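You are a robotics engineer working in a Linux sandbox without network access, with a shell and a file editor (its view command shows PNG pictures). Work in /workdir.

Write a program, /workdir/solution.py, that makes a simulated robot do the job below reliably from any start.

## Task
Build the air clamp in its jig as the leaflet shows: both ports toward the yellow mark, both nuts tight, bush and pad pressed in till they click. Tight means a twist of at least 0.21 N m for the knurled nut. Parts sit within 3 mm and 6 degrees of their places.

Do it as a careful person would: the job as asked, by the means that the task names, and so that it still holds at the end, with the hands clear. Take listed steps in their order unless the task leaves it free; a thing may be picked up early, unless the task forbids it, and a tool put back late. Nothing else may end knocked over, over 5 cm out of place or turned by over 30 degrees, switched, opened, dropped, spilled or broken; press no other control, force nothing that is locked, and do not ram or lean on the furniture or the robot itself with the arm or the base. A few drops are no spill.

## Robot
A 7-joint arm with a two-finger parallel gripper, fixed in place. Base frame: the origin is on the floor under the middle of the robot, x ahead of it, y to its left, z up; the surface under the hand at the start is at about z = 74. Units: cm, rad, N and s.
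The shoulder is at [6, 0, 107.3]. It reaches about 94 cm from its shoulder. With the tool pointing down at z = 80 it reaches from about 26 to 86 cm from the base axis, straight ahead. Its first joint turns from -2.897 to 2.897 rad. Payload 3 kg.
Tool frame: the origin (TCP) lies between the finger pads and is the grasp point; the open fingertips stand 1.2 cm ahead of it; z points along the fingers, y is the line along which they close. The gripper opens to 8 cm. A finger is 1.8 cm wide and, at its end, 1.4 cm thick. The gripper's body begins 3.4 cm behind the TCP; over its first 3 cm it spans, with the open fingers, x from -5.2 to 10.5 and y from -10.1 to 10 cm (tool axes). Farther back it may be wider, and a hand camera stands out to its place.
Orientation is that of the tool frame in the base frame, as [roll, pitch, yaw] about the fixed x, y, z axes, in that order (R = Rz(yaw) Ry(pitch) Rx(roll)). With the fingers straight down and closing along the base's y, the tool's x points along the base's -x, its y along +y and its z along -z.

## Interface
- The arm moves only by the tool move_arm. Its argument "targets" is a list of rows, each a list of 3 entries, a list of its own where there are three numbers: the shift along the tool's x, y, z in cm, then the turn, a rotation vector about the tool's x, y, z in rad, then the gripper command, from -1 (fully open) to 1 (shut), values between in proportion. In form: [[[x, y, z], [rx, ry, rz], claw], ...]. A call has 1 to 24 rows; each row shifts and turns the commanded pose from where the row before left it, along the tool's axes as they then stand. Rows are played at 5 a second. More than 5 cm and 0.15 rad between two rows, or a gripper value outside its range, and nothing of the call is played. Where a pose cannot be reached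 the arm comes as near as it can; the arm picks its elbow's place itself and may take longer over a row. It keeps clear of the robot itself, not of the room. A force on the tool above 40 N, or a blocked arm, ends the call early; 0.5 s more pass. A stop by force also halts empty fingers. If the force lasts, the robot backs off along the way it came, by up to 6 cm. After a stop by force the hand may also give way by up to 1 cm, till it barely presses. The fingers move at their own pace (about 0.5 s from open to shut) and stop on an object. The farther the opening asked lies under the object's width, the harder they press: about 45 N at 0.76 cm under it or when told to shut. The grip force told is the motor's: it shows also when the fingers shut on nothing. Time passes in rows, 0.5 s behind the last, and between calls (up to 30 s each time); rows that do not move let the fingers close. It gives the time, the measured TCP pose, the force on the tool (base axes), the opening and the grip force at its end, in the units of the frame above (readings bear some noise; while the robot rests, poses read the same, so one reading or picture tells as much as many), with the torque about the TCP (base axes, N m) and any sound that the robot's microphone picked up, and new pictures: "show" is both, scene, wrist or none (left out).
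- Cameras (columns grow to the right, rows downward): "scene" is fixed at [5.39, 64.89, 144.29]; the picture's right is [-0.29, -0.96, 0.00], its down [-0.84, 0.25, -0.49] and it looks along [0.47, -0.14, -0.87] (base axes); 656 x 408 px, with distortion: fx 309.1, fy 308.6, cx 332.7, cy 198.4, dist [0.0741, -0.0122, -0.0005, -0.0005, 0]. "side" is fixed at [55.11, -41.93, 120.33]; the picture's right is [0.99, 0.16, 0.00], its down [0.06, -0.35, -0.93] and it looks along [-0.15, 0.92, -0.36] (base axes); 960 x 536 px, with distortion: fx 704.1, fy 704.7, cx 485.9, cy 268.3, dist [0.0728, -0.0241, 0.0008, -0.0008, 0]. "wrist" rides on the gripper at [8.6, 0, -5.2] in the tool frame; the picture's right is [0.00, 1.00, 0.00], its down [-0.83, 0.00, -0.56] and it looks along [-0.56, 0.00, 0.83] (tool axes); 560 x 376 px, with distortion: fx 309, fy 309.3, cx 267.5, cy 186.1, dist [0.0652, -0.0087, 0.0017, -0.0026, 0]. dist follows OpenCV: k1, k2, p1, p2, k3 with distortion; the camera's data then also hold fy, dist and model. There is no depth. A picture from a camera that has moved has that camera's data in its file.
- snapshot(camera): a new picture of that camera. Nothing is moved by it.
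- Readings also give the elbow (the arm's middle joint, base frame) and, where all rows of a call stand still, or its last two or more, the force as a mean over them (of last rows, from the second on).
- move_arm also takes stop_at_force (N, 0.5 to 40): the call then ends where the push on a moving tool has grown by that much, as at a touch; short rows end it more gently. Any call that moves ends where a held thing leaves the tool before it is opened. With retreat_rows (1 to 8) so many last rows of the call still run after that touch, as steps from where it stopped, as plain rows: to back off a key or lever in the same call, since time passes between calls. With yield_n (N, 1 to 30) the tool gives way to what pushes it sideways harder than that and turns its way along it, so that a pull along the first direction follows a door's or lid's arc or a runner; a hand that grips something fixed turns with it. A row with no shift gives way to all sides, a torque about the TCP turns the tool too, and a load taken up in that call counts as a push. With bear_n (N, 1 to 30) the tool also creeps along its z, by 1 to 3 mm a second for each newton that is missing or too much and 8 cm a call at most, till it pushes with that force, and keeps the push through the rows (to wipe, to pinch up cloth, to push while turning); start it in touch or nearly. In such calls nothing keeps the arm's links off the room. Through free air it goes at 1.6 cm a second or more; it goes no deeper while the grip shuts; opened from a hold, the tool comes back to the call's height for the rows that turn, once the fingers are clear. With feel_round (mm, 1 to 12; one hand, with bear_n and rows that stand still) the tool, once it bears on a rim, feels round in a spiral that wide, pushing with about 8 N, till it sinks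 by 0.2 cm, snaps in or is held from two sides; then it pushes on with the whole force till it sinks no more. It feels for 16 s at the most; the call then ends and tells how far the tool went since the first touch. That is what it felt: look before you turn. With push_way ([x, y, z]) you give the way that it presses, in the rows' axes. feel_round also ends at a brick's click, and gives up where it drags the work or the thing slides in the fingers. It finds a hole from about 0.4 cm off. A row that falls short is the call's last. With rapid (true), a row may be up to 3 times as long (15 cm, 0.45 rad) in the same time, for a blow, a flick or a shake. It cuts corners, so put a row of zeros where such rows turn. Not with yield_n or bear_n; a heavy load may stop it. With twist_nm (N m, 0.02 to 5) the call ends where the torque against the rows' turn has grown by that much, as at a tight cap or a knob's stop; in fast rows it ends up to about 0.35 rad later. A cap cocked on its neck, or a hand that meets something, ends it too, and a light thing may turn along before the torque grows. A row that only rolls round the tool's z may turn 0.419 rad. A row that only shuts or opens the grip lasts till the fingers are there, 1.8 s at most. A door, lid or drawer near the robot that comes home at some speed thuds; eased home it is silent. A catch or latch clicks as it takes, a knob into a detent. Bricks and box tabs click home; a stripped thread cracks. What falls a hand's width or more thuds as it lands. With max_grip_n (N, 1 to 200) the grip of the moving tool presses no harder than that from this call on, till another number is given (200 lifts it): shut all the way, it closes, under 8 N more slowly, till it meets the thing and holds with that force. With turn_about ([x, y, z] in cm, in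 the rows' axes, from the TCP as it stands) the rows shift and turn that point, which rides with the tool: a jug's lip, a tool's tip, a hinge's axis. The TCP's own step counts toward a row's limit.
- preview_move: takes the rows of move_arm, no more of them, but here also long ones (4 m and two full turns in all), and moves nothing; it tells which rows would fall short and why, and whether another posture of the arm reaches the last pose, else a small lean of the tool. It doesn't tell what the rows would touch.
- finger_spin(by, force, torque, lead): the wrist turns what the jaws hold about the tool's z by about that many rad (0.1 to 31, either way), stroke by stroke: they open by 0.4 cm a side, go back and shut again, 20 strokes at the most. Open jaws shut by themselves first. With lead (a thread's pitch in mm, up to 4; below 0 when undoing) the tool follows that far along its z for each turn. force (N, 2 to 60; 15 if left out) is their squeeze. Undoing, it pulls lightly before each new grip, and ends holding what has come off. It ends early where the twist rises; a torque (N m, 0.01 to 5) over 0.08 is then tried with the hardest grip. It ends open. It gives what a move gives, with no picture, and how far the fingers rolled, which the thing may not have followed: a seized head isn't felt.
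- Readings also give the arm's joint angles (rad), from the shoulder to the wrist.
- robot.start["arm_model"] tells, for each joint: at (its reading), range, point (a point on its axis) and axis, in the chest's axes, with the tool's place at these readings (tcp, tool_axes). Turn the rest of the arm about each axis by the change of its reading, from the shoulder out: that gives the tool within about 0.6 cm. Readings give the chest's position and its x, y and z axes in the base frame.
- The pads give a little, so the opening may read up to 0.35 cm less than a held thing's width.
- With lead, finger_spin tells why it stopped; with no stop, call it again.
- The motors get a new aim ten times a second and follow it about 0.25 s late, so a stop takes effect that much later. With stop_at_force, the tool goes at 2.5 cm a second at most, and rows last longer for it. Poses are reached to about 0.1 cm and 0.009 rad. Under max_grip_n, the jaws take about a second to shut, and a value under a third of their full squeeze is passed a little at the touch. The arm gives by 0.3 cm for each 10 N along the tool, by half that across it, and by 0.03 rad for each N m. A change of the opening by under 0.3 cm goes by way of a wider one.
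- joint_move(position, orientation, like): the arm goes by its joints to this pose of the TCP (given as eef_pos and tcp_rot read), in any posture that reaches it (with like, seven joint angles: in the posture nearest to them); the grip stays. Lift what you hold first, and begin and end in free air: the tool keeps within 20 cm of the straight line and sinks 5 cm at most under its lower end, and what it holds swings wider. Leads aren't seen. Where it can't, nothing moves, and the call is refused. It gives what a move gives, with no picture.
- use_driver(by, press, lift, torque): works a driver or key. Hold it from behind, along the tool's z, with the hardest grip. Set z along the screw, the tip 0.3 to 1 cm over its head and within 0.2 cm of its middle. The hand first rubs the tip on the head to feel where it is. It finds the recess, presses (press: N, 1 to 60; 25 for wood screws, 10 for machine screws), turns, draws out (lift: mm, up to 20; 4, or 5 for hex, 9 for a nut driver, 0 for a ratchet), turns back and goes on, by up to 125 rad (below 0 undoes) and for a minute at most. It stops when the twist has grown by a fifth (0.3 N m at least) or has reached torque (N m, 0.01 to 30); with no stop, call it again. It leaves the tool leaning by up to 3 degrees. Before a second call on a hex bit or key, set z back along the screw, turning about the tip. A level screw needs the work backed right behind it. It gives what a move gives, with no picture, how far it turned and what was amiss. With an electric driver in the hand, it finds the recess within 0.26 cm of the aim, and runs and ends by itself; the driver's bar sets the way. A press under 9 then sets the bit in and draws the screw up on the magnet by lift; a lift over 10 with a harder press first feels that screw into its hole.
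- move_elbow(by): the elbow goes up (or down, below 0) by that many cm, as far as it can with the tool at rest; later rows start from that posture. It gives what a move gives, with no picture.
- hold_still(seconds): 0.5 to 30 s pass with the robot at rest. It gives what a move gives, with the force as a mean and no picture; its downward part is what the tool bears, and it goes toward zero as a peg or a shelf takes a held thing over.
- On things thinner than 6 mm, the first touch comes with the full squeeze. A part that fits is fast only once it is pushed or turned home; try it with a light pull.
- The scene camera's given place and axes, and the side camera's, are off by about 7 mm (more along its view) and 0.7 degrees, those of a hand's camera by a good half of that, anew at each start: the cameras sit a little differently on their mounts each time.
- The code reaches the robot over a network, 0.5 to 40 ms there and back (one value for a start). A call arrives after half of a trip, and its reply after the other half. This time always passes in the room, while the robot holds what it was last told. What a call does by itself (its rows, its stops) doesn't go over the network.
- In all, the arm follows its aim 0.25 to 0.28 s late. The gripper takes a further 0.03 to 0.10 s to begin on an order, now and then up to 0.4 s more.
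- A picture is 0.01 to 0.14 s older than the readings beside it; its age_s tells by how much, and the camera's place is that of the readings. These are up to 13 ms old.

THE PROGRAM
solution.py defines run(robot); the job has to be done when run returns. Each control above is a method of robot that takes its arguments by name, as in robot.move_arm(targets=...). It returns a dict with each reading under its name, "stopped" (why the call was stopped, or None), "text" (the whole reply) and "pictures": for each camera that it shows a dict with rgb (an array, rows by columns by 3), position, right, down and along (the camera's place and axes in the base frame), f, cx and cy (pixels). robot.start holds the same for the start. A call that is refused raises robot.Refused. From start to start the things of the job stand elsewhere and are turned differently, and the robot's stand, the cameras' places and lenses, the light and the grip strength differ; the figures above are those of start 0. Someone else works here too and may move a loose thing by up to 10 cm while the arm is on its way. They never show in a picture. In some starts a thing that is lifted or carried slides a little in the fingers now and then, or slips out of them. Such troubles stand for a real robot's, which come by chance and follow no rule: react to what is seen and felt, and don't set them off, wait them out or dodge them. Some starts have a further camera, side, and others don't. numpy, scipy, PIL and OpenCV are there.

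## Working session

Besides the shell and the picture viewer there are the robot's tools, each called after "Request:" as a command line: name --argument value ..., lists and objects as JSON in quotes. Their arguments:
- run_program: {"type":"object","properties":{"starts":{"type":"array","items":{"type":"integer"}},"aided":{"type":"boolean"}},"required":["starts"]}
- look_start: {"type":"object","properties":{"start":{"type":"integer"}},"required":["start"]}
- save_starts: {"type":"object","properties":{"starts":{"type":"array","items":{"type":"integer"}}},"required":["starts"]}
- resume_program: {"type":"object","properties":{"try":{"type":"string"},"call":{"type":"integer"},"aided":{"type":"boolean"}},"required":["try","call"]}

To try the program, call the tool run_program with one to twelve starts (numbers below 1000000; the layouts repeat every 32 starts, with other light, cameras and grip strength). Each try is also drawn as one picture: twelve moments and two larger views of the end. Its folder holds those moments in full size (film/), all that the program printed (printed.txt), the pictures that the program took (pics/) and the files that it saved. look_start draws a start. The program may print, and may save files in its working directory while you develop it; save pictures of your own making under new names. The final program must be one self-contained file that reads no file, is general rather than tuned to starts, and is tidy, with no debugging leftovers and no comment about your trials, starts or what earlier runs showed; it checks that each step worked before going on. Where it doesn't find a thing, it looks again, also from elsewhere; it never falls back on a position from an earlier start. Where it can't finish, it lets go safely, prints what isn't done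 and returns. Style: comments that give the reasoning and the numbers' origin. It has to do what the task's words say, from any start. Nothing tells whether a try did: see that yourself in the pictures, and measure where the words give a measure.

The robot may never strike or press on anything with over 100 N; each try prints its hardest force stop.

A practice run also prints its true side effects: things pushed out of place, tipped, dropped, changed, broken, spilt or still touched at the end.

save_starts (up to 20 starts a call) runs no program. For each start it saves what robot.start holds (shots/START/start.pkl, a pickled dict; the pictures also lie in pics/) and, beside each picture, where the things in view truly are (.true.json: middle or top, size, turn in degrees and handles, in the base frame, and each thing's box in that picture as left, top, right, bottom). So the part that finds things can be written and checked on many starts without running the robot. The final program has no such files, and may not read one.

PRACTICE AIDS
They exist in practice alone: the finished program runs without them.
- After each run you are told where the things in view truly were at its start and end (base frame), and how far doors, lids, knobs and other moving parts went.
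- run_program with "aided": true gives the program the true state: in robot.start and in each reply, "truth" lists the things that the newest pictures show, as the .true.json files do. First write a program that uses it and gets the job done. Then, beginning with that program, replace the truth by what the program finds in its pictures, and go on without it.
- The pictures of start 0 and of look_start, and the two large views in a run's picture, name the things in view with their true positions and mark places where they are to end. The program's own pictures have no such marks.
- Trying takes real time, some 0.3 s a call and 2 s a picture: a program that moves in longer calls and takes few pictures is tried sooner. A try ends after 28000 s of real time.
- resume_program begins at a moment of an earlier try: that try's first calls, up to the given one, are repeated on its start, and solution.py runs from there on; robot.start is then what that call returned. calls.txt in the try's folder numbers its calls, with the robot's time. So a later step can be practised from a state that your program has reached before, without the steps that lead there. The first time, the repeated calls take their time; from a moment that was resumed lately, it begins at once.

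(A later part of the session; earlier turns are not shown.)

```bash
cd /workdir; cat src/g_build.py; cat src/e_plan.py
```

```text
# ------------------------------------------------------------------------------------ assembly

PITCH = 0.125                   # of the M8 tie rods
SNUG, PROOF, TORQUE = 0.15, 0.22, 0.3        # N m: half way; just over the 0.21 asked for; that and a margin
STROKE = 1.95                   # any wider, and a finger would come within 7 mm of the piston rod
SHORT = 0.08                    # a nut is first run down to this gap: twice the error of its height
NUDGES = [(0, 0), (0, 0), (0.08, 0), (-0.08, 0), (0, 0.08), (0, -0.08)]   # about the error of a fit


class Assembly(Worker):
    """The leaflet's steps. The heights of the seats follow from the parts' sizes."""

    def __init__(self, robot):
        super().__init__(robot)
        self.built = {}
        self.wrenches = {}                           # for each nut on its rod: the tool, from the nut, as a stroke begins

    def on(self, part, z, x=0.0):
        """A seat that follows the part as that is measured anew; the ports go toward the mark."""
        return lambda: standing(*part.pose.apply((x, 0, z)), self.jig.pose.yaw)

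    def line_up(self, seat, put, entry, mates, nudge):
        """Holds the part 3 mm over the height `entry`, upright on the axis of `seat()`."""
        arm, views = self.arm, []

        def place(gap):
            return Pose([*(seat().p[:2] + nudge), entry + gap], seat().R)

        for gap in (3.0, 0.3):
            goal = self.tool_for(place(gap), put)
            if not views:
                self.travel(goal)
            elif arm.feel(goal, 6.0, look=True) and self.height() > entry + 0.6:
                raise Mishap("the " + self.held.kind + " touched something above its place")
            views.append(self.look())
            self.measure_held(views[-1])
            for mate in mates:
                fit([mate], views, self.parts, (0.1, 0.1, 0, 0, 0, 0.01), search=0, radii=(3, 2, 1.5))
        arm.trim(lambda: (place(0.0).p - self.held.world(arm.tool).p) * (1, 1, 0), 0.055)

    def insert(self, kind, seat, entry, mates, end=None, slack=0.25, put=None):
        """Fetches a part and lowers it onto its seat, or to the height `end` if it is to slide the rest."""
        goal = seat().p[2] if end is None else end
        put = put or self.make_room(self.loose(kind)[0], Pose([*seat().p[:2], goal], seat().R), 0.25)
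        tool = self.fetch(kind, put)
        self.arm.sounds.clear()
        for tries, nudge in enumerate(NUDGES):
            try:
                self.line_up(seat, tool, entry, mates, nudge)
                self.lower(goal - 0.4 * (end is None), 6.0 + min(tries, 3))
            except Mishap:
                if self.holding() or apart(self.held.world(self.arm.tool).p, seat().p) > 0.5:
                    raise
            # What slips out right over its place may have dropped in; the check that follows will tell.
            if self.height() < goal + slack or not self.holding():
                return
            self.arm.feel(self.arm.aim.shifted(UP * (entry + 1.0 - self.height())), 15.0)
        raise Mishap("the " + kind + " does not go in")

    def leave(self, seat, play=0.3):
        """Lets go of the part on its seat and checks that it is there."""
        part = self.held
        self.let_go(seat, play)
        self.confirm(part)

    def confirm(self, part):
        """Looks from further sides, and from right above, while the part shows too little to tell."""
        part.fitted, views = True, []
        needed = 0.5 if part.kind in RESTS else 0.66             # a block that sits askew still fits in part
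        for twist in (None, 0.6, 2.2):
            if twist:
                self.travel(self.aimed_at(np.r_[part.pose.p[:2], part.top], twist, -0.4, self.jig.top + 29.0 - part.top))
            views.append(self.look())
            fit([part], views, self.parts, (0.1, 0.1, 0.05, 0, 0, 0.02), search=0, radii=(3, 2, 1.5))
            score, seen = support(part, views, self.parts)
            score *= not TINT[part.kind] or tinted(part, views, self.parts)      # the seat has round edges too
            if score > needed + 0.1 and seen > 0.25:
                break
        if score < needed:
            self.parts.remove(part)
            self.examine(Part(part.kind, part.pose))             # it may lie askew on its seat
            raise Mishap("the " + part.kind + " is not in its place")
        self.built[part.kind] = part

    def press_home(self, seat, straddle):
        """Presses the held part in till it clicks: first in the grip, then with the fingertips."""
        arm, part = self.arm, self.held
        for force in (12.0, 17.0):                   # from about 20 N on the part slides in the fingers
            if self.holding() and not arm.clicked:
                self.lower(self.height() - 0.9, force, 0.5)
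        upright = tool_axes(heading_of(arm.aim.R))
        self.let_go(seat)
        if not arm.clicked:
            self.travel(Pose([*seat.p[:2], part.top + TIP + 1.5], upright), straddle)
            for force in (20.0, 32.0):
                if not arm.clicked:
                    arm.feel(Pose([*seat.p[:2], part.top + TIP - 1.2], upright), force, 0.6, rest=2)
            arm.play(arm.line(arm.aim.shifted(UP * 6.0), 1.0))
        self.confirm(part)
        if not arm.clicked:
            raise Trouble("the " + part.kind + " does not click in")

    def stroke(self, angle, step, torque):
        """From open fingers at a nut: grips and turns. Returns how far, and whether the torque stopped it.

        finger_spin is of no use here: its strokes of over 2.5 rad swing a finger into the piston rod.
        """
        arm, start = self.arm, self.arm.aim
        arm.claw = 1.0
        arm.play([start, start, start.shifted(-0.06 * UP)])          # 2 N keep it on the thread
        if arm.opening < GRIPS["nut"].width - 0.5:
            raise Trouble("a nut has come off its rod")
        before = heading_of(arm.tool.R)
        stopped = arm.roll(angle, step, twist_nm=torque)
        return wrap(before - heading_of(arm.tool.R)), bool(stopped)

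    def turn_back(self, nut, look):
        """Opens the fingers, follows the nut down and turns the hand back for the next stroke."""
        arm, start = self.arm, self.wrenches[nut]
        arm.set_opening(GRIPS["nut"].width + 0.8)
        arm.play([arm.aim] + arm.line(Pose(nut.pose.p + start.p, arm.aim.R), 0.5))
        arm.roll(wrap(heading_of(arm.aim.R) - heading_of(start.R)), look=look)

    def run_down(self, tip, seat):
        """Starts the held nut on its thread and runs it down to just short of the washer."""
        arm, nut, held = self.arm, self.held, self.holding()
        self.wrenches[nut] = Pose(arm.tool.p - [*tip.p[:2], self.height()], arm.aim.R)
        nut.pose, nut.held, self.held = standing(*tip.p[:2], self.height() if held else tip.p[2]), False, None
        if held:
            arm.roll(STROKE, bear_n=3.0)
        for count in range(32):                      # 17 strokes do it if the thread catches at once
            self.turn_back(nut, look=count % 2 == 0)
            if count % 2 == 0:
                view, expected = self.look(), nut.pose.p[2]
                fit([nut], [view], self.parts, (0, 0, 0.2, 0, 0, 0), search=0, radii=(4, 3, 2, 1.5))
                if support(nut, [view], self.parts)[0] < 0.25:
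                    self.parts.remove(nut)
                    raise Mishap("the nut has come off the rod")
                if abs(nut.pose.p[2] - expected) < 0.05:             # averaging beats one picture's 0.2 mm
                    nut.pose.p[2] = (nut.pose.p[2] + 2 * expected) / 3
            left = (nut.pose.p[2] - seat.p[2] - SHORT) / PITCH * 2 * np.pi
            if left < 0.3:
                break
            turned, stopped = self.stroke(min(left, STROKE), 0.4, SNUG)
            nut.pose.p[2] -= PITCH * turned / (2 * np.pi)
            if stopped and left > 3 * STROKE:
                raise Trouble("a nut binds on its thread")
        else:
            raise Trouble("a nut does not run down")
        arm.play(arm.line(arm.aim.shifted(UP * 5.0), 1.0), look=True)
        self.confirm(nut)

    def wrench(self, nut, torque):
        """Gives a nut one stroke. Returns how far it turned till it met the torque; inf if it did not."""
        arm, start = self.arm, self.wrenches[nut].shifted(nut.pose.p)
        self.travel(start.shifted(UP * 4.0), GRIPS["nut"].width + 1.0)
        if arm.feel(start, 6.0, rest=1):
            raise Mishap("the hand touched something on its way to a nut")
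        arm.trim(lambda: start.p - arm.tool.p, 0.08)
        # The torque rises by 0.5 N m per rad or more, and a stop takes 0.3 s: so, slowly.
        turned, stopped = self.stroke(STROKE * 0.6, 0.05, torque)
        arm.set_opening(GRIPS["nut"].width + 1.0)
        arm.play([arm.aim] * 2 + arm.line(arm.aim.shifted(UP * 5.0), 1.5))
        return turned if stopped else np.inf

    def tighten(self):
        """Goes from nut to nut, a stroke each: one pulled down alone would tip the front block."""
        def both(torque):
            return max(self.wrench(nut, torque) for nut in self.wrenches if nut.fitted)

        if not any(both(SNUG) < np.inf for _ in range(12)):
            raise Trouble("the nuts do not come down")
        for rounds in range(6):
            if both(TORQUE) < 0.2:                   # each met it straight away
                return
            # A weak grip slips before the full torque; what it has reached is then put to the test.
            if rounds >= 2 and both(PROOF) < 0.6:
                return
        raise Trouble("the nuts do not come tight")

    # ---- the steps

    def clear_site(self):
        """Moves away the parts that the hand could hardly get at once the clamp stands."""
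        clamp = [Part(kind, self.jig.pose.shifted(UP * (PLATE + z)))
                 for kind, z in (("rear block", 0.0), ("barrel", 2.0), ("piston", 3.4), ("front block", 9.4))]

        def ease(part, pose, extra):
            return max((merit for merit, _ in self.options(part, pose, None, self.movable(), extra).values()), default=-1)

        for part in self.movable():
            if part.kind != "rear block" and ease(part, part.pose, clamp) < min(0.3, ease(part, part.pose, ()) - 0.1):
                self.make_room(part, part.pose)
                self.restage(part, lambda pose, _: ease(part, pose, clamp) > 0.5)

    def rear_block(self):
        seat = self.on(self.jig, PLATE)
        self.insert("rear block", seat, self.jig.top, [])
        if not self.holding():                       # it may rest on a fence's edge: it is seated anew, by feel
            raise Mishap("the rear block slipped out")
        self.leave(seat())

    def first_ring(self):
        rear = self.built["rear block"]
        seat = self.on(rear, 2.6)
        self.insert("ring", seat, rear.pose.p[2] + 3.2, [rear])
        self.leave(seat(), 0.2)

    def barrel(self):
        rear = self.built["rear block"]
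        seat = self.on(rear, 2.0)
        self.insert("barrel", seat, self.built["ring"].top, [rear])
        self.leave(seat())

    def piston(self):
        barrel = self.built["barrel"]
        seat = self.on(barrel, 1.4)
        self.insert("piston", seat, barrel.top, [barrel])
        self.leave(seat())

    def onto_rod(self, kind, z):
        """The part is led down the piston rod until the palm is 6 mm from the rod's tip."""
        piston = self.built["piston"]
        seat = self.on(piston, z)
        self.insert(kind, seat, piston.top, [piston], piston.top + 0.6 - PALM - TIP - GRIPS[kind].tips)
        self.leave(seat())

    def front_block(self):
        rear = self.built["rear block"]
        seat = self.on(rear, 9.4)
        self.insert("front block", seat, self.built["piston"].top, [rear])
        self.leave(seat())

    def bush(self):
        piston, front = self.built["piston"], self.built["front block"]
        seat = self.on(piston, front.top - 1.4 - piston.pose.p[2])
        self.insert("bush", seat, piston.top, [piston], slack=0.5)
        self.press_home(seat(), 1.5)

    def washer(self, x):
        """The fingertips reach below the washer, so it is let go 3 mm over the block."""
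        rear = self.built["rear block"]
        seat = self.on(rear, 12.0, x)
        self.insert("washer", seat, rear.top, [rear], seat().p[2] + 0.3)
        self.leave(seat())

    def nut(self, x):
        """The hand stands upright, so that its strokes lie evenly about the line of the rods."""
        rear = self.built["rear block"]
        tip = self.on(rear, 13.1, x)
        tools = [tip() @ GRIPS["nut"].tool(0.0, side + STROKE / 2, 0.0) for side in (0.0, np.pi)]
        tool = min(tools, key=lambda tool: abs(twist_of(tool) - STROKE / 2 - sum(HEADING_RANGE) / 2))
        self.insert("nut", tip, rear.top, [rear], put={0.0: (worth(np.inf), tool)})
        self.run_down(tip(), self.on(rear, 12.4, x)())

    def pad(self):
        piston = self.built["piston"]
        seat = self.on(piston, 11.6)
        self.insert("pad", seat, piston.top, [piston], slack=0.5)
        self.press_home(seat(), 0.6)

    def steps(self):
        return [("room round the jig", self.clear_site), ("rear block", self.rear_block),
                ("first ring", self.first_ring), ("barrel", self.barrel), ("piston", self.piston),
                ("spacer", partial(self.onto_rod, "spacer", 1.6)), ("second ring", partial(self.onto_rod, "ring", 3.6)),
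                ("front block", self.front_block), ("bush", self.bush),
                ("first washer", partial(self.washer, -TIE)), ("second washer", partial(self.washer, TIE)),
                ("first nut", partial(self.nut, -TIE)), ("second nut", partial(self.nut, TIE)),
                ("tightening", self.tighten), ("pad", self.pad)]

    def attempt(self, name, step):
        for tries in range(7):
            try:
                if tries:
                    self.recover()
                return step()
            except Mishap as mishap:
                print(f"{name}: {mishap}.")
        raise Trouble("it went wrong too often")

    def withdraw(self):
        """Leaves nothing in the fingers and takes the hand clear of everything."""
        arm = self.arm
        with suppress(Trouble, self.robot.Refused):
            self.empty_hand()
        if self.held:                                # no good place was found: it is lowered where it is
            self.lower(self.bench_z - 0.4, 4.0, 2.5)
        arm.set_opening(min(arm.opening + 0.8, 8.0))
        arm.play([], rest=3)
        self.rise(CLEAR_Z)


def run(robot):
    job = Assembly(robot)
    steps = job.steps()
    try:
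        job.survey()
        while steps:
            job.attempt(*steps[0])
            steps.pop(0)
    except (Trouble, robot.Refused) as trouble:
        print(f"Stopped: {trouble}. Not done: {', '.join(name for name, _ in steps)}.")
    job.withdraw()


# --------------------------------------------------------------------------------------- grips

LEANS = (0.0, -0.15, 0.15, -0.3, 0.3, -0.45, 0.45, -0.6, 0.6)
TIGHT = 0.25                    # least clearance that is accepted


class Grip:
    """How a kind of part is held: across `width`, the fingertips `tips` above its underside.

    A round part is gripped on its axis from any side. A block is gripped at one of its `spots`
    along its length, with the hand at one of `turns` to it. `play` is the gap at each open finger.
    A part that has fallen over is gripped at `waist` along its axis.
    """

    def __init__(self, width, tips, play=0.6, leans=LEANS, spots=(0.0,), turns=None, waist=None):
        self.width, self.tips, self.play, self.waist = width, tips, play, waist
        self.leans, self.spots, self.turns = leans, spots, turns

    def tool(self, spot, turn, lean):
        """In the part's axes. A leaning finger reaches lowest with one corner, so the grip moves toward that."""
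        R = tool_axes(turn, lean)
        anchor = np.array([PAD_HALF * np.clip(lean / 0.785, -1, 1), 0.0, TIP])
        rise = (PAD_HALF - abs(anchor[0])) * np.sin(abs(lean))
        return Pose((spot, 0.0, self.tips + rise) - R @ anchor, R)

    def ways(self, pose):
        """Each way to hold the part: what stays the same while it is carried, the tool, a cost."""
        for lean, spot in product(self.leans, self.spots):
            for turn, cost in self.turns or [(k * np.pi / 18, 0.0) for k in range(36)]:
                yield (lean, spot, turn) if self.turns else lean, pose @ self.tool(spot, turn, lean), cost + 0.8 * abs(lean)


GRIPS = {
    # The body cannot be reached between the tie rods, so the block is lifted by one of them;
    # closing along the line of the rods lets the pads, not friction, bear its overhang.
    "rear block": Grip(0.76, 10.4, 0.8, LEANS[:7], (-TIE, TIE),
                       [(side + off, abs(off)) for side in (-np.pi / 2, np.pi / 2) for off in (0, -0.4, 0.4)]),
    # 3 cm off the middle the fingers miss the port and the hand's body misses the piston rod.
    "front block": Grip(4.96, 0.8, 0.6, LEANS, (-3.1, 3.1), [(0.0, 0.0), (np.pi, 0.0)]),
    # Only a hand that leans far gets down between the tie rods.
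    "ring": Grip(3.0, 0.12, 0.5, LEANS + (-0.85,), waist=0.4),
    "barrel": Grip(4.66, 6.3, waist=6.0),
    "piston": Grip(1.16, 9.8, 0.8, waist=5.0),
    "spacer": Grip(2.4, 0.9, waist=1.3),
    "bush": Grip(2.64, 1.65, waist=1.85),
    "washer": Grip(2.3, 0.07, 0.5, waist=0.2),
    "nut": Grip(2.96, 1.1, 0.5, waist=1.35),         # the fingertips stay above the jig's plate and the bush
    "pad": Grip(2.6, 0.6, waist=1.3),
}


def reachable(tool, sideways=0.47):
    """Within the arm's stretch, off the robot's own body, and with the wrist joints mid-range."""
    outward, aside, _ = pointing(tool)
    spare = 0.3 * (outward > 0.6)                    # pointing far out, joint 5 takes over part of the turn
    return (stretch(tool) < 71.0 and apart(wrist_point(tool), SHOULDER) > 22.0 and abs(aside) < sideways
            and HEADING_RANGE[0] <= twist_of(tool) <= HEADING_RANGE[1] + spare)


def worth(gap):
    """Half a cm of clearance covers the errors; more is welcome but counts for little."""
    return np.interp(gap, (0.0, 0.5, 2.0), (0.0, 0.6, 0.85))


def grip_options(part, pose, play, spheres, bench_z):
    """For the part standing at `pose`: the best tool pose for each way of holding it, with a merit."""
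    grip, own, options = GRIPS[part.kind], part.spheres(pose), {}
    spheres = spheres[np.hypot(*(spheres[:, :2] - pose.p[:2]).T) < 48.0]
    for key, tool, cost in grip.ways(pose):
        cost += 0.03 * abs(twist_of(tool) - sum(HEADING_RANGE) / 2)
        if not reachable(tool) or (key in options and options[key][0] >= worth(np.inf) - cost):
            continue
        gap = clearance(tool, grip.width + 2 * play, spheres, bench_z, own)
        merit = worth(gap) - cost
        if gap > TIGHT and (key not in options or merit > options[key][0]):
            options[key] = merit, tool
    return options


def pairings(take, put):
    """The ways of holding that suit both ends of a carry, best first: (merit, take pose, put pose)."""
    pairs = [(min(take[key][0], put[key][0]) + 0.2 * max(take[key][0], put[key][0]), take[key][1], put[key][1])
             for key in take if key in put]
    return sorted(pairs, key=lambda pair: -pair[0])


def cross_grips(part, spheres, bench_z):
    """Tool poses, with merits, that take a fallen round part across its axis at all kinds of lean.

    It is best held in the pads' front half; beside a step only their end or a corner gets at it.
    A flat part may also be taken askew, as the closing fingers square it.
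    """
    grip, own, options = GRIPS[part.kind], part.spheres(), {}
    waist, flat = part.pose.apply(UP * grip.waist), part.shape.high[2] < part.shape.high[0]
    for side, lean in product(range(36), (-0.88, -0.6, -0.3, 0.0, 0.25, 0.46)):      # the ends: just off the bench
        R = tool_axes(part.azimuth + side * np.pi / 18, lean)
        skew = abs(R[:, 1] @ part.pose.R[:, 2])
        if skew > 0.1 + 0.4 * flat:
            continue
        for aside, ahead in ((0.0, 0.55), (0.0, 0.95), (0.6, 0.95), (-0.6, 0.95), (0.0, TIP)):
            tool = Pose(waist - R @ (aside, 0.0, ahead), R)
            tool = tool.shifted(UP * max(part.floor + 0.1 - tips_height(tool), 0.0))
            if tool.local(waist)[2] > TIP + 0.05 or not reachable(tool):
                continue
            gap = clearance(tool, grip.width + 2 * grip.play, spheres, bench_z, own)
            if gap > TIGHT:
                options[side, lean] = worth(gap) - ahead ** 2 - abs(aside) / 2 - 2 * skew, tool
                break
    return options


def drags(part, spheres, bench_z):
    """Poses in which the shut fingertips bear on a part's top, for the stroke that best draws it into the open."""
    own, walls = part.spheres(), spheres[spheres[:, 2] > part.floor + 0.3]
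    top = own[own[:, 2] > own[:, 2].max() - 0.2, :3].mean(0)

    def room(stroke):
        return sum(np.hypot(*(walls[:, :3] - part.middle - k * stroke)[:, :2].T).min() / k for k in (0.3, 1.0))

    def gap(tool):
        return clearance(tool, 0.0, spheres, bench_z, own) if reachable(tool) else 0.0

    axes = [(tool_axes(k * np.pi / 18, lean), lean) for lean in (*LEANS, -0.85, -1.0) for k in range(36)]
    tools = [(Pose(spot - R @ (PAD_HALF * np.sign(lean), 0.0, TIP), R), lean)    # their lowest edge is on the spot
             for spot in (np.r_[part.middle[:2], top[2] - 0.2], top) for R, lean in axes]
    tools = [(start, tool, lean) for tool, lean in tools if (start := gap(tool)) > TIGHT]
    for stroke in sorted((polar(k * np.pi / 6, 2.8) for k in range(12)), key=room, reverse=True):
        options = {(k, *stroke): (worth(min(start, end)) - 0.3 * abs(lean), tool)
                   for k, (start, tool, lean) in enumerate(tools) if (end := gap(tool.shifted(stroke))) > TIGHT}
        if options:
            return options
    return {}


def landing(part, holds, places, spheres, bench_z):
    """The best way to put a part down, as near upright as it will go: (hold, its pose, tool).

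    `holds` are poses of the part in the hand, with merits. Leaning the hand the other way tips the part
    by up to 1.3 rad at bench level, and one let go within 0.33 rad of a rest drops into that.
    """
    ways = []
    for (merit, hold), lean in product(holds, np.arange(-1.2, 0.5, 0.04)):
        tilt = Pose(R=tool_axes(0.0, lean) @ hold.R).tilt
        rest = min(RESTS.get(part.kind, (0,)), key=lambda rest: abs(rest - tilt))
        ways.append((abs(rest - tilt) > 0.33, rest + 2 * abs(rest - tilt) - 0.4 * merit, hold, lean))
    for _, _, hold, lean in sorted(ways, key=lambda way: way[:2]):
        # Not a twist of half a turn: a hand that lies low and points straight out brings joint 5 to its end.
        for twist, place in product((0.0, 0.5, -0.5, 1.0, -1.0, 1.6, 2.2, 2.7), places):
            pose = part.shape.laid(place, tool_axes(bearing(place) + twist, lean) @ hold.R)
            tool = pose @ hold.inverse()
            drop = UP * max(bench_z + 0.05 - tips_height(tool), 0.0)             # the fingertips may get there first
            tool = tool.shifted(drop)
            if drop[2] > 0.9 or tool.apply(HAND_CORNERS)[:, 2].min() < bench_z + TIGHT:
                break
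            own = part.spheres(pose.shifted(drop))
            if reachable(tool, 1.0) and clearance(tool, 8.0, spheres, bench_z, own) > TIGHT:
                return hold, pose.shifted(drop), tool
    raise Trouble("there is no way to put the " + part.kind + " down")
```

```bash
cd /workdir; cat src/c_arm.py src/d_room.py
```

```text
# ----------------------------------------------------------------------------------------- arm

HEADING_RANGE = (-1.55, 3.3)    # heading less bearing that keeps joint 7 well within its range
SWIVEL = 0.5                    # of a raised elbow, either way about the line from shoulder to hand
SETTLE = 3                      # resting rows: the arm lags 0.3 s and a picture is 0.14 s old


def wrist_point(tool):
    """Where joints 5 and 6 meet: 20.7 behind the TCP and 8.8 toward the robot (from arm_model)."""
    z = tool.R[:, 2]
    outward = np.cross(polar(bearing(tool.p) + np.pi / 2), z)
    return tool.p - 20.7 * z + 8.8 * unit(outward)


def forearm_spheres(tool):
    """Middles of spheres that cover wrist and forearm, for each place that the elbow may take.

    The wrist lies on the elbow's side of the tool's axis, and the forearm bulges 8.2 along joint 6.
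    The forearm's axis starts about 40.7 from the shoulder and 45 from the hand's hub (arm_model).
    """
    z = tool.R[:, 2]
    hub = tool.p - 20.7 * z
    span, out = np.linalg.norm(hub - SHOULDER), unit(hub - SHOULDER)
    along, side = (span ** 2 + 40.7 ** 2 - 45.0 ** 2) / (2 * span), unit(np.cross(UP, out))
    # With the hand turned half round and pointing out, joint 5 is at its end and the elbow gives way.
    swivels = np.arange(SWIVEL, -1.51 if twist_of(tool) > np.pi and pointing(tool)[0] > 0.6 else -SWIVEL - 0.01, -0.25)
    aside = np.outer(np.cos(swivels), np.cross(out, side)) + np.outer(np.sin(swivels), side)
    elbows = SHOULDER + along * out + np.sqrt(max(40.7 ** 2 - along ** 2, 25.0)) * aside
    # An elbow about in line with the hand lets the wrist stay on the robot's side.
    pins = np.cross(z, elbows - hub)
    pins = unit(np.where(np.linalg.norm(pins, axis=1, keepdims=True) < 8.8, side, pins))
    wrists = hub + 8.8 * np.cross(pins, z)
    back = unit(elbows - wrists)
    return np.vstack([hub, wrists, wrists + 8.2 * pins, wrists + 6.0 * pins + 11.0 * back, wrists + 22.0 * back])


def stretch(tool):
    """Shoulder to wrist; 71.9 with the arm straight (from arm_model)."""
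    return float(np.linalg.norm(wrist_point(tool) - SHOULDER))


def pointing(tool):
    """The way that the fingers point: away from the shoulder, to the left of that, and up."""
    return turn_z(bearing(tool.p)).T @ tool.R[:, 2]


def twist_of(tool):
    """The heading relative to the bearing, on the branch that joint 7 allows."""
    middle = sum(HEADING_RANGE) / 2
    return middle + wrap(heading_of(tool.R) - bearing(tool.p) - middle)


class Arm:
    """Moves the tool to poses in the base frame. `aim` is the commanded pose, `tool` the measured."""

    def __init__(self, robot):
        self.robot, self.reading = robot, robot.start
        self.mount = Mount(robot.start)
        self.aim, self.claw = self.tool, -1.0
        self.sounds = []
        self.stuck = False                           # a row has fallen short since the last unwinding

    @property
    def tool(self):
        return tool_pose(self.reading)

    @property
    def opening(self):
        return self.reading["opening"]

    @property
    def clicked(self):
        """Whether the last sound of a press fit was that of its going home."""
        return bool(self.sounds) and self.sounds[-1] != "pop"

    @property
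    def leaning(self):
        """Whether a link of the arm touched something in the last call."""
        return "leant on" in self.reading.get("text", "")

    @property
    def flipped(self):
        """Whether joint 5 has turned the wrist over, as it does for a hand that points far out."""
        return abs(self.reading["joint angles"][4]) > np.pi / 2

    def play(self, poses, look=False, rest=0, **options):
        """Runs through the poses, a row each. Returns why it stopped early, or None."""
        poses = list(poses)
        poses += [poses[-1] if poses else self.aim] * max(rest, SETTLE * look)
        while poses:
            rows, first = [], self.aim
            for pose in poses[:24]:
                step = self.aim.inverse() @ pose
                rows.append([step.p.tolist(), Rotation.from_matrix(step.R).as_rotvec().tolist(), self.claw])
                self.aim = Pose(pose.p, Rotation.from_matrix(pose.R).as_matrix())
            poses = poses[24:]
            if look and not poses:
                options["show"] = "wrist"
            self.reading = self.robot.move_arm(targets=rows, **options)
            heard = "".join(re.findall(r"heard:.*", self.reading["text"]))
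            self.sounds += re.findall(r"snap|click|pop", heard)
            stopped, way = self.reading["stopped"], self.aim.p - first.p
            if "out of reach" in self.reading["text"]:
                stopped, self.stuck = stopped or "out of reach", True
            if stopped and "row's line" in stopped and way.any():      # the robot tells where its aim is now
                self.aim = Pose(first.p + way * ((self.tool.p - first.p) @ way) / (way @ way), self.aim.R)
            elif stopped:
                self.aim = self.tool
            if stopped:
                return stopped
        return None

    def reckon(self):
        """Rows are relative, so `aim` drifts on long ways. At rest in free air it is drawn to the tool."""
        turn = Rotation.from_matrix(self.tool.R @ self.aim.R.T).as_rotvec()
        self.aim = self.aim.nudged(np.r_[0.7 * (self.tool.p - self.aim.p), 0.4 * turn])

    def raise_elbow(self):
        """The elbow stays where the last swing left it, maybe far out to a side; it belongs on top."""
        side = polar(bearing(self.tool.apply((0, 0, -20.7))) + np.pi / 2)
        if abs((self.reading["elbow"] - SHOULDER) @ side) > 7.0:     # 0.3 rad of swivel
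            self.reading = self.robot.move_elbow(by=20.0)

    def unwind(self, height):
        """Goes by the joints into the plain posture: fingers down, elbow on top, joints 3 and 5 at zero."""
        direction = float(bearing(self.tool.p))
        for radius in (50.0, 58.0, 43.0):            # it may find no way to one of these
            with suppress(self.robot.Refused):
                self.reading = self.robot.joint_move(
                    position=(SHOULDER * (1, 1, 0) + polar(direction, radius) + UP * height).tolist(),
                    orientation=Rotation.from_matrix(tool_axes(direction)).as_euler("xyz").tolist(),
                    like=[direction, 0.0, 0.0, 2.2, 0.0, 1.2, 0.0])
                break
        self.aim, self.stuck = self.tool, False

    def line(self, goal, step=3.0, start=None):
        """Poses along the straight way to the goal; rows stay within 5 cm and 0.15 rad."""
        start = start or self.aim
        turn = Rotation.from_matrix(goal.R @ start.R.T).as_rotvec()
        count = int(max(np.linalg.norm(goal.p - start.p) / step, np.linalg.norm(turn) / 0.12)) + 1
        return [start.nudged(np.r_[goal.p - start.p, turn] * k / count) for k in range(1, count + 1)]

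    def swing(self, goal, start=None):
        """Poses round the shoulder to the goal, with the hand turning the way joint 7 can."""
        ends = []
        for pose in (start or self.aim, goal):
            lean = Rotation.from_matrix(tool_axes(heading_of(pose.R)).T @ pose.R).as_rotvec()
            ends.append(np.r_[bearing(pose.p), apart(pose.p, SHOULDER), pose.p[2], twist_of(pose), lean])
        a, b = ends
        way = np.hypot(np.linalg.norm(b[1:3] - a[1:3]), (b[0] - a[0]) * max(a[1], b[1]))
        turn = np.hypot(b[0] + b[3] - a[0] - a[3], np.linalg.norm(b[4:] - a[4:]))
        count = int(1.25 * max(way / 4.2, turn / 0.135)) + 1
        poses = []
        for k in range(1, count + 1):
            share = k / count
            s = a + (b - a) * (share - 0.2 * np.sin(2 * np.pi * share) / (2 * np.pi))   # eased ends
            place = SHOULDER * (1, 1, 0) + polar(s[0], s[1]) + UP * s[2]
            poses.append(Pose(place, tool_axes(s[0] + s[3]) @ rotation(s[4:])))
        return poses

    def view(self, held=None):
        """A picture from where the arm rests, taken with the last move if that asked for one."""
        if "wrist" not in self.reading["pictures"] or self.reading["stopped"]:
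            self.play([], look=True)
        return View(self.reading, self.mount, held)

    def set_opening(self, opening):
        """Takes effect with the next rows."""
        self.claw = float(np.clip(1.0 - opening / 4.0, -1.0, 1.0))

    def feel(self, goal, force, speed=2.5, **options):
        """Goes straight to the goal at `speed` cm/s; True if a touch of `force` ended that early.

        The last 5 mm go at 0.8 cm/s at most, so that a touch there is a soft one.
        """
        way = goal.p - self.aim.p
        poses = self.line(goal, min(speed, 0.8) / 5)
        if np.linalg.norm(way) > 0.7:
            near = goal.shifted(-0.5 * way / np.linalg.norm(way))
            poses = self.line(near, speed / 5) + self.line(goal, min(speed, 0.8) / 5, near)
        return bool(self.play(poses, stop_at_force=force, **options))

    def roll(self, angle, step=0.4, **options):
        """Turns about the tool's z; positive is the way a nut goes on. Such rows may turn 0.419 rad."""
        count, start = int(abs(angle) / step) + 1, self.aim
        return self.play([start @ standing(0, 0, 0, angle * k / count) for k in range(1, count + 1)], **options)

    def trim(self, miss, within):
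        """Friction leaves the arm up to 1 mm off its aim; the aim is set off till `miss()` is small."""
        for _ in range(5):
            if np.linalg.norm(miss()) < within or self.leaning:
                return
            self.play(self.line(self.aim.shifted(0.7 * miss())), rest=2)


# ---------------------------------------------------------------------------------------- room

def open_edges(view, parts, bench_z):
    """A view's edges at bench level, less those of the parts: a block may lie in line with a border."""
    places, normals, lengths = view.edges_on(bench_z)
    shown = view.clear(np.c_[places, np.full(len(places), bench_z + 0.15)], parts)
    return places[shown], normals[shown], lengths[shown]


def find_line(edges, origin, outward):
    """The nearest long straight edge, 12 to 60 cm from the origin in about that direction.

    Returns a frame on it (y pointing outward) and the edge's points along it, or None.
    """
    (places, normals, lengths), bench_z = edges, origin[2]
    places, bins, best = places - origin[:2], np.arange(12.0, 60.0, 0.2), (0.0, None, None)
    for angle in outward + np.arange(-0.3, 0.3, 0.006):
        normal = polar(angle)[:2]
        aligned = np.abs(normals @ normal) > 0.98
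        votes = np.convolve(np.histogram(places[aligned] @ normal, bins, weights=lengths[aligned])[0],
                            (1, 1, 1), "same")
        if votes.max() > best[0]:
            best = votes.max(), angle, bins[np.argmax(votes > 0.6 * votes.max())] + 0.2
    length, angle, distance = best
    if length < 12.0:
        return None
    frame = standing(*(origin + polar(angle, distance))[:2], bench_z, angle - np.pi / 2)
    local = frame.local(np.c_[places + origin[:2], np.full(len(places), bench_z)])
    on_line = (np.abs(local[:, 1]) < 0.4) & (np.abs(normals @ frame.R[:2, 1]) > 0.98)
    return frame, local[on_line, 0]


def sheet(frame, x0, x1, profile, radius):
    """Spheres covering the surface swept by a profile of (y, z) corners from x0 to x1."""
    section = np.vstack([np.linspace(a, b, int(np.hypot(*np.subtract(a, b)) / 1.5) + 2)
                         for a, b in zip(profile, profile[1:])])
    points = np.array([(x, y, z) for x in np.linspace(x0, x1, int((x1 - x0) / 1.5) + 2) for y, z in section])
    return np.c_[frame.apply(points), np.full(len(points), radius)]


class Room:
    """The bench's borders and what stands on them: the leaflet behind, a cabinet at a side."""
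    LEAFLET = (42.0, 19.3, 26.5)             # wide, leaning back, high
    CABINET = (1.7, 25.5)                    # its wall beyond the bench's edge, its top over the bench

    def __init__(self, views, jig, parts):
        self.z, self.borders, obstacles = jig.pose.p[2], [], [np.zeros((0, 4))]
        edges = [np.concatenate(column) for column in zip(*(open_edges(view, parts, self.z) for view in views))]
        for quarter in range(4):
            line = find_line(edges, jig.pose.p, jig.pose.yaw + quarter * np.pi / 2)
            if line is None:
                continue
            frame, along = line
            self.borders.append(frame)
            if quarter == 1:
                obstacles.append(self._leaflet(frame, along))
            elif quarter != 3:
                obstacles += self._cabinet(frame, views)
        self.spheres = np.vstack(obstacles)

    def _leaflet(self, frame, along):
        """Covers every stretch of the leaflet's width that holds about all of the foot line."""
        width, depth, height = self.LEAFLET
        starts = np.arange(-60.0, 20.0, 0.5)
        held = ((along > starts[:, None]) & (along < starts[:, None] + width)).sum(1)
        likely = starts[held >= 0.98 * held.max()]
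        return sheet(frame, likely.min(), likely.max() + width, [(0.0, 0.0), (depth, height)], 0.5)

    def _cabinet(self, frame, views):
        """A cabinet shows as blue just beyond the edge; its drawer handles stand 4 cm proud."""
        gap, height = self.CABINET
        along = np.arange(-45.0, 45.0)
        points = frame.apply(np.c_[along, np.full((len(along), 2), (2.5, 0.0))])
        blue = seen = 0
        for view in views:
            shown = view.clear(points)
            blue, seen = blue + shown * colours(view.sample(view.project(points)))["blue"], seen + shown
        there = along[blue > 0.5 * seen]
        if len(there) < 8:
            return []
        profile = [(gap, 0.0), (gap, height), (gap + 15.0, height)]
        return [sheet(frame, there.min() - 6.0, there.max() + 6.0, profile, 0.7)]

    def inset(self, points):
        """How far inside the nearest border the points lie."""
        return np.min([-border.local(points)[..., 1] for border in self.borders]
                      + [np.full(np.shape(points)[:-1], 99.0)], axis=0)


# The hand in the tool's axes, from the given spans and from side pictures of it.
HAND = np.array([
    (-2.1, 2.1, -10.4, 10.4, -5.0, -PALM), (-2.7, 2.7, -10.4, 10.4, -7.0, -5.0),
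    (-3.2, 3.2, -10.4, 10.4, -10.0, -7.0), (-5.2, -2.6, -1.5, 1.5, -7.8, -4.4),          # body, plug
    (7.3, 10.8, -1.3, 1.3, -7.5, -4.2), (3.0, 7.3, -1.3, 1.3, -10.0, -5.5),              # camera, stalk
    (-4.5, 4.5, -4.5, 4.5, -16.0, -10.0), (-3.0, 3.0, -10.0, 11.0, -16.0, -10.0)])       # flange, cable
HAND_CORNERS = np.array([(box[i], box[j], box[k]) for box in HAND for i in (0, 1) for j in (2, 3) for k in (4, 5)])
WRIST_RADIUS = 5.5


def box_gap(boxes, spheres):
    """Least distance between boxes and spheres (x, y, z, radius) in the same axes."""
    if not len(spheres):
        return np.inf
    boxes = np.asarray(boxes)[:, None]
    out = np.maximum(boxes[..., 0::2] - spheres[:, :3], spheres[:, :3] - boxes[..., 1::2])
    distance = np.linalg.norm(np.maximum(out, 0), axis=2) + np.minimum(out.max(2), 0)
    return float((distance - spheres[:, 3]).min())


def spheres_in(frame, spheres, reach):
    local = np.c_[frame.local(spheres[:, :3]), spheres[:, 3]]
    return local[np.abs(local[:, :3]).max(1) < reach]


def tips_height(tool):
    return tool.apply([(-PAD_HALF, 0, TIP), (PAD_HALF, 0, TIP)])[:, 2].min()


def clearance(tool, opening, spheres, bench_z, own=None):
    """Least gap between hand or wrist and the obstacles. `own` is the part between the fingers."""
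    every = spheres if own is None else np.vstack([spheres, own])
    links = forearm_spheres(tool)
    tall = every[every[:, 2] > links[:, 2].min() - WRIST_RADIUS - 3.0]
    if own is not None:     # the grip sets how low the fingertips go; only what is higher is in their way
        spheres = spheres[spheres[:, 2] > tips_height(tool)]
    return min(box_gap(finger_boxes(opening), spheres_in(tool, spheres, 10.0)),
               box_gap(HAND, spheres_in(tool, every, 18.0)),
               tool.apply(HAND_CORNERS)[:, 2].min() - bench_z,
               links[:, 2].min() - WRIST_RADIUS - bench_z,
               (np.linalg.norm(tall[:, None, :3] - links, axis=2) - tall[:, 3:]).min(initial=99) - WRIST_RADIUS)
```

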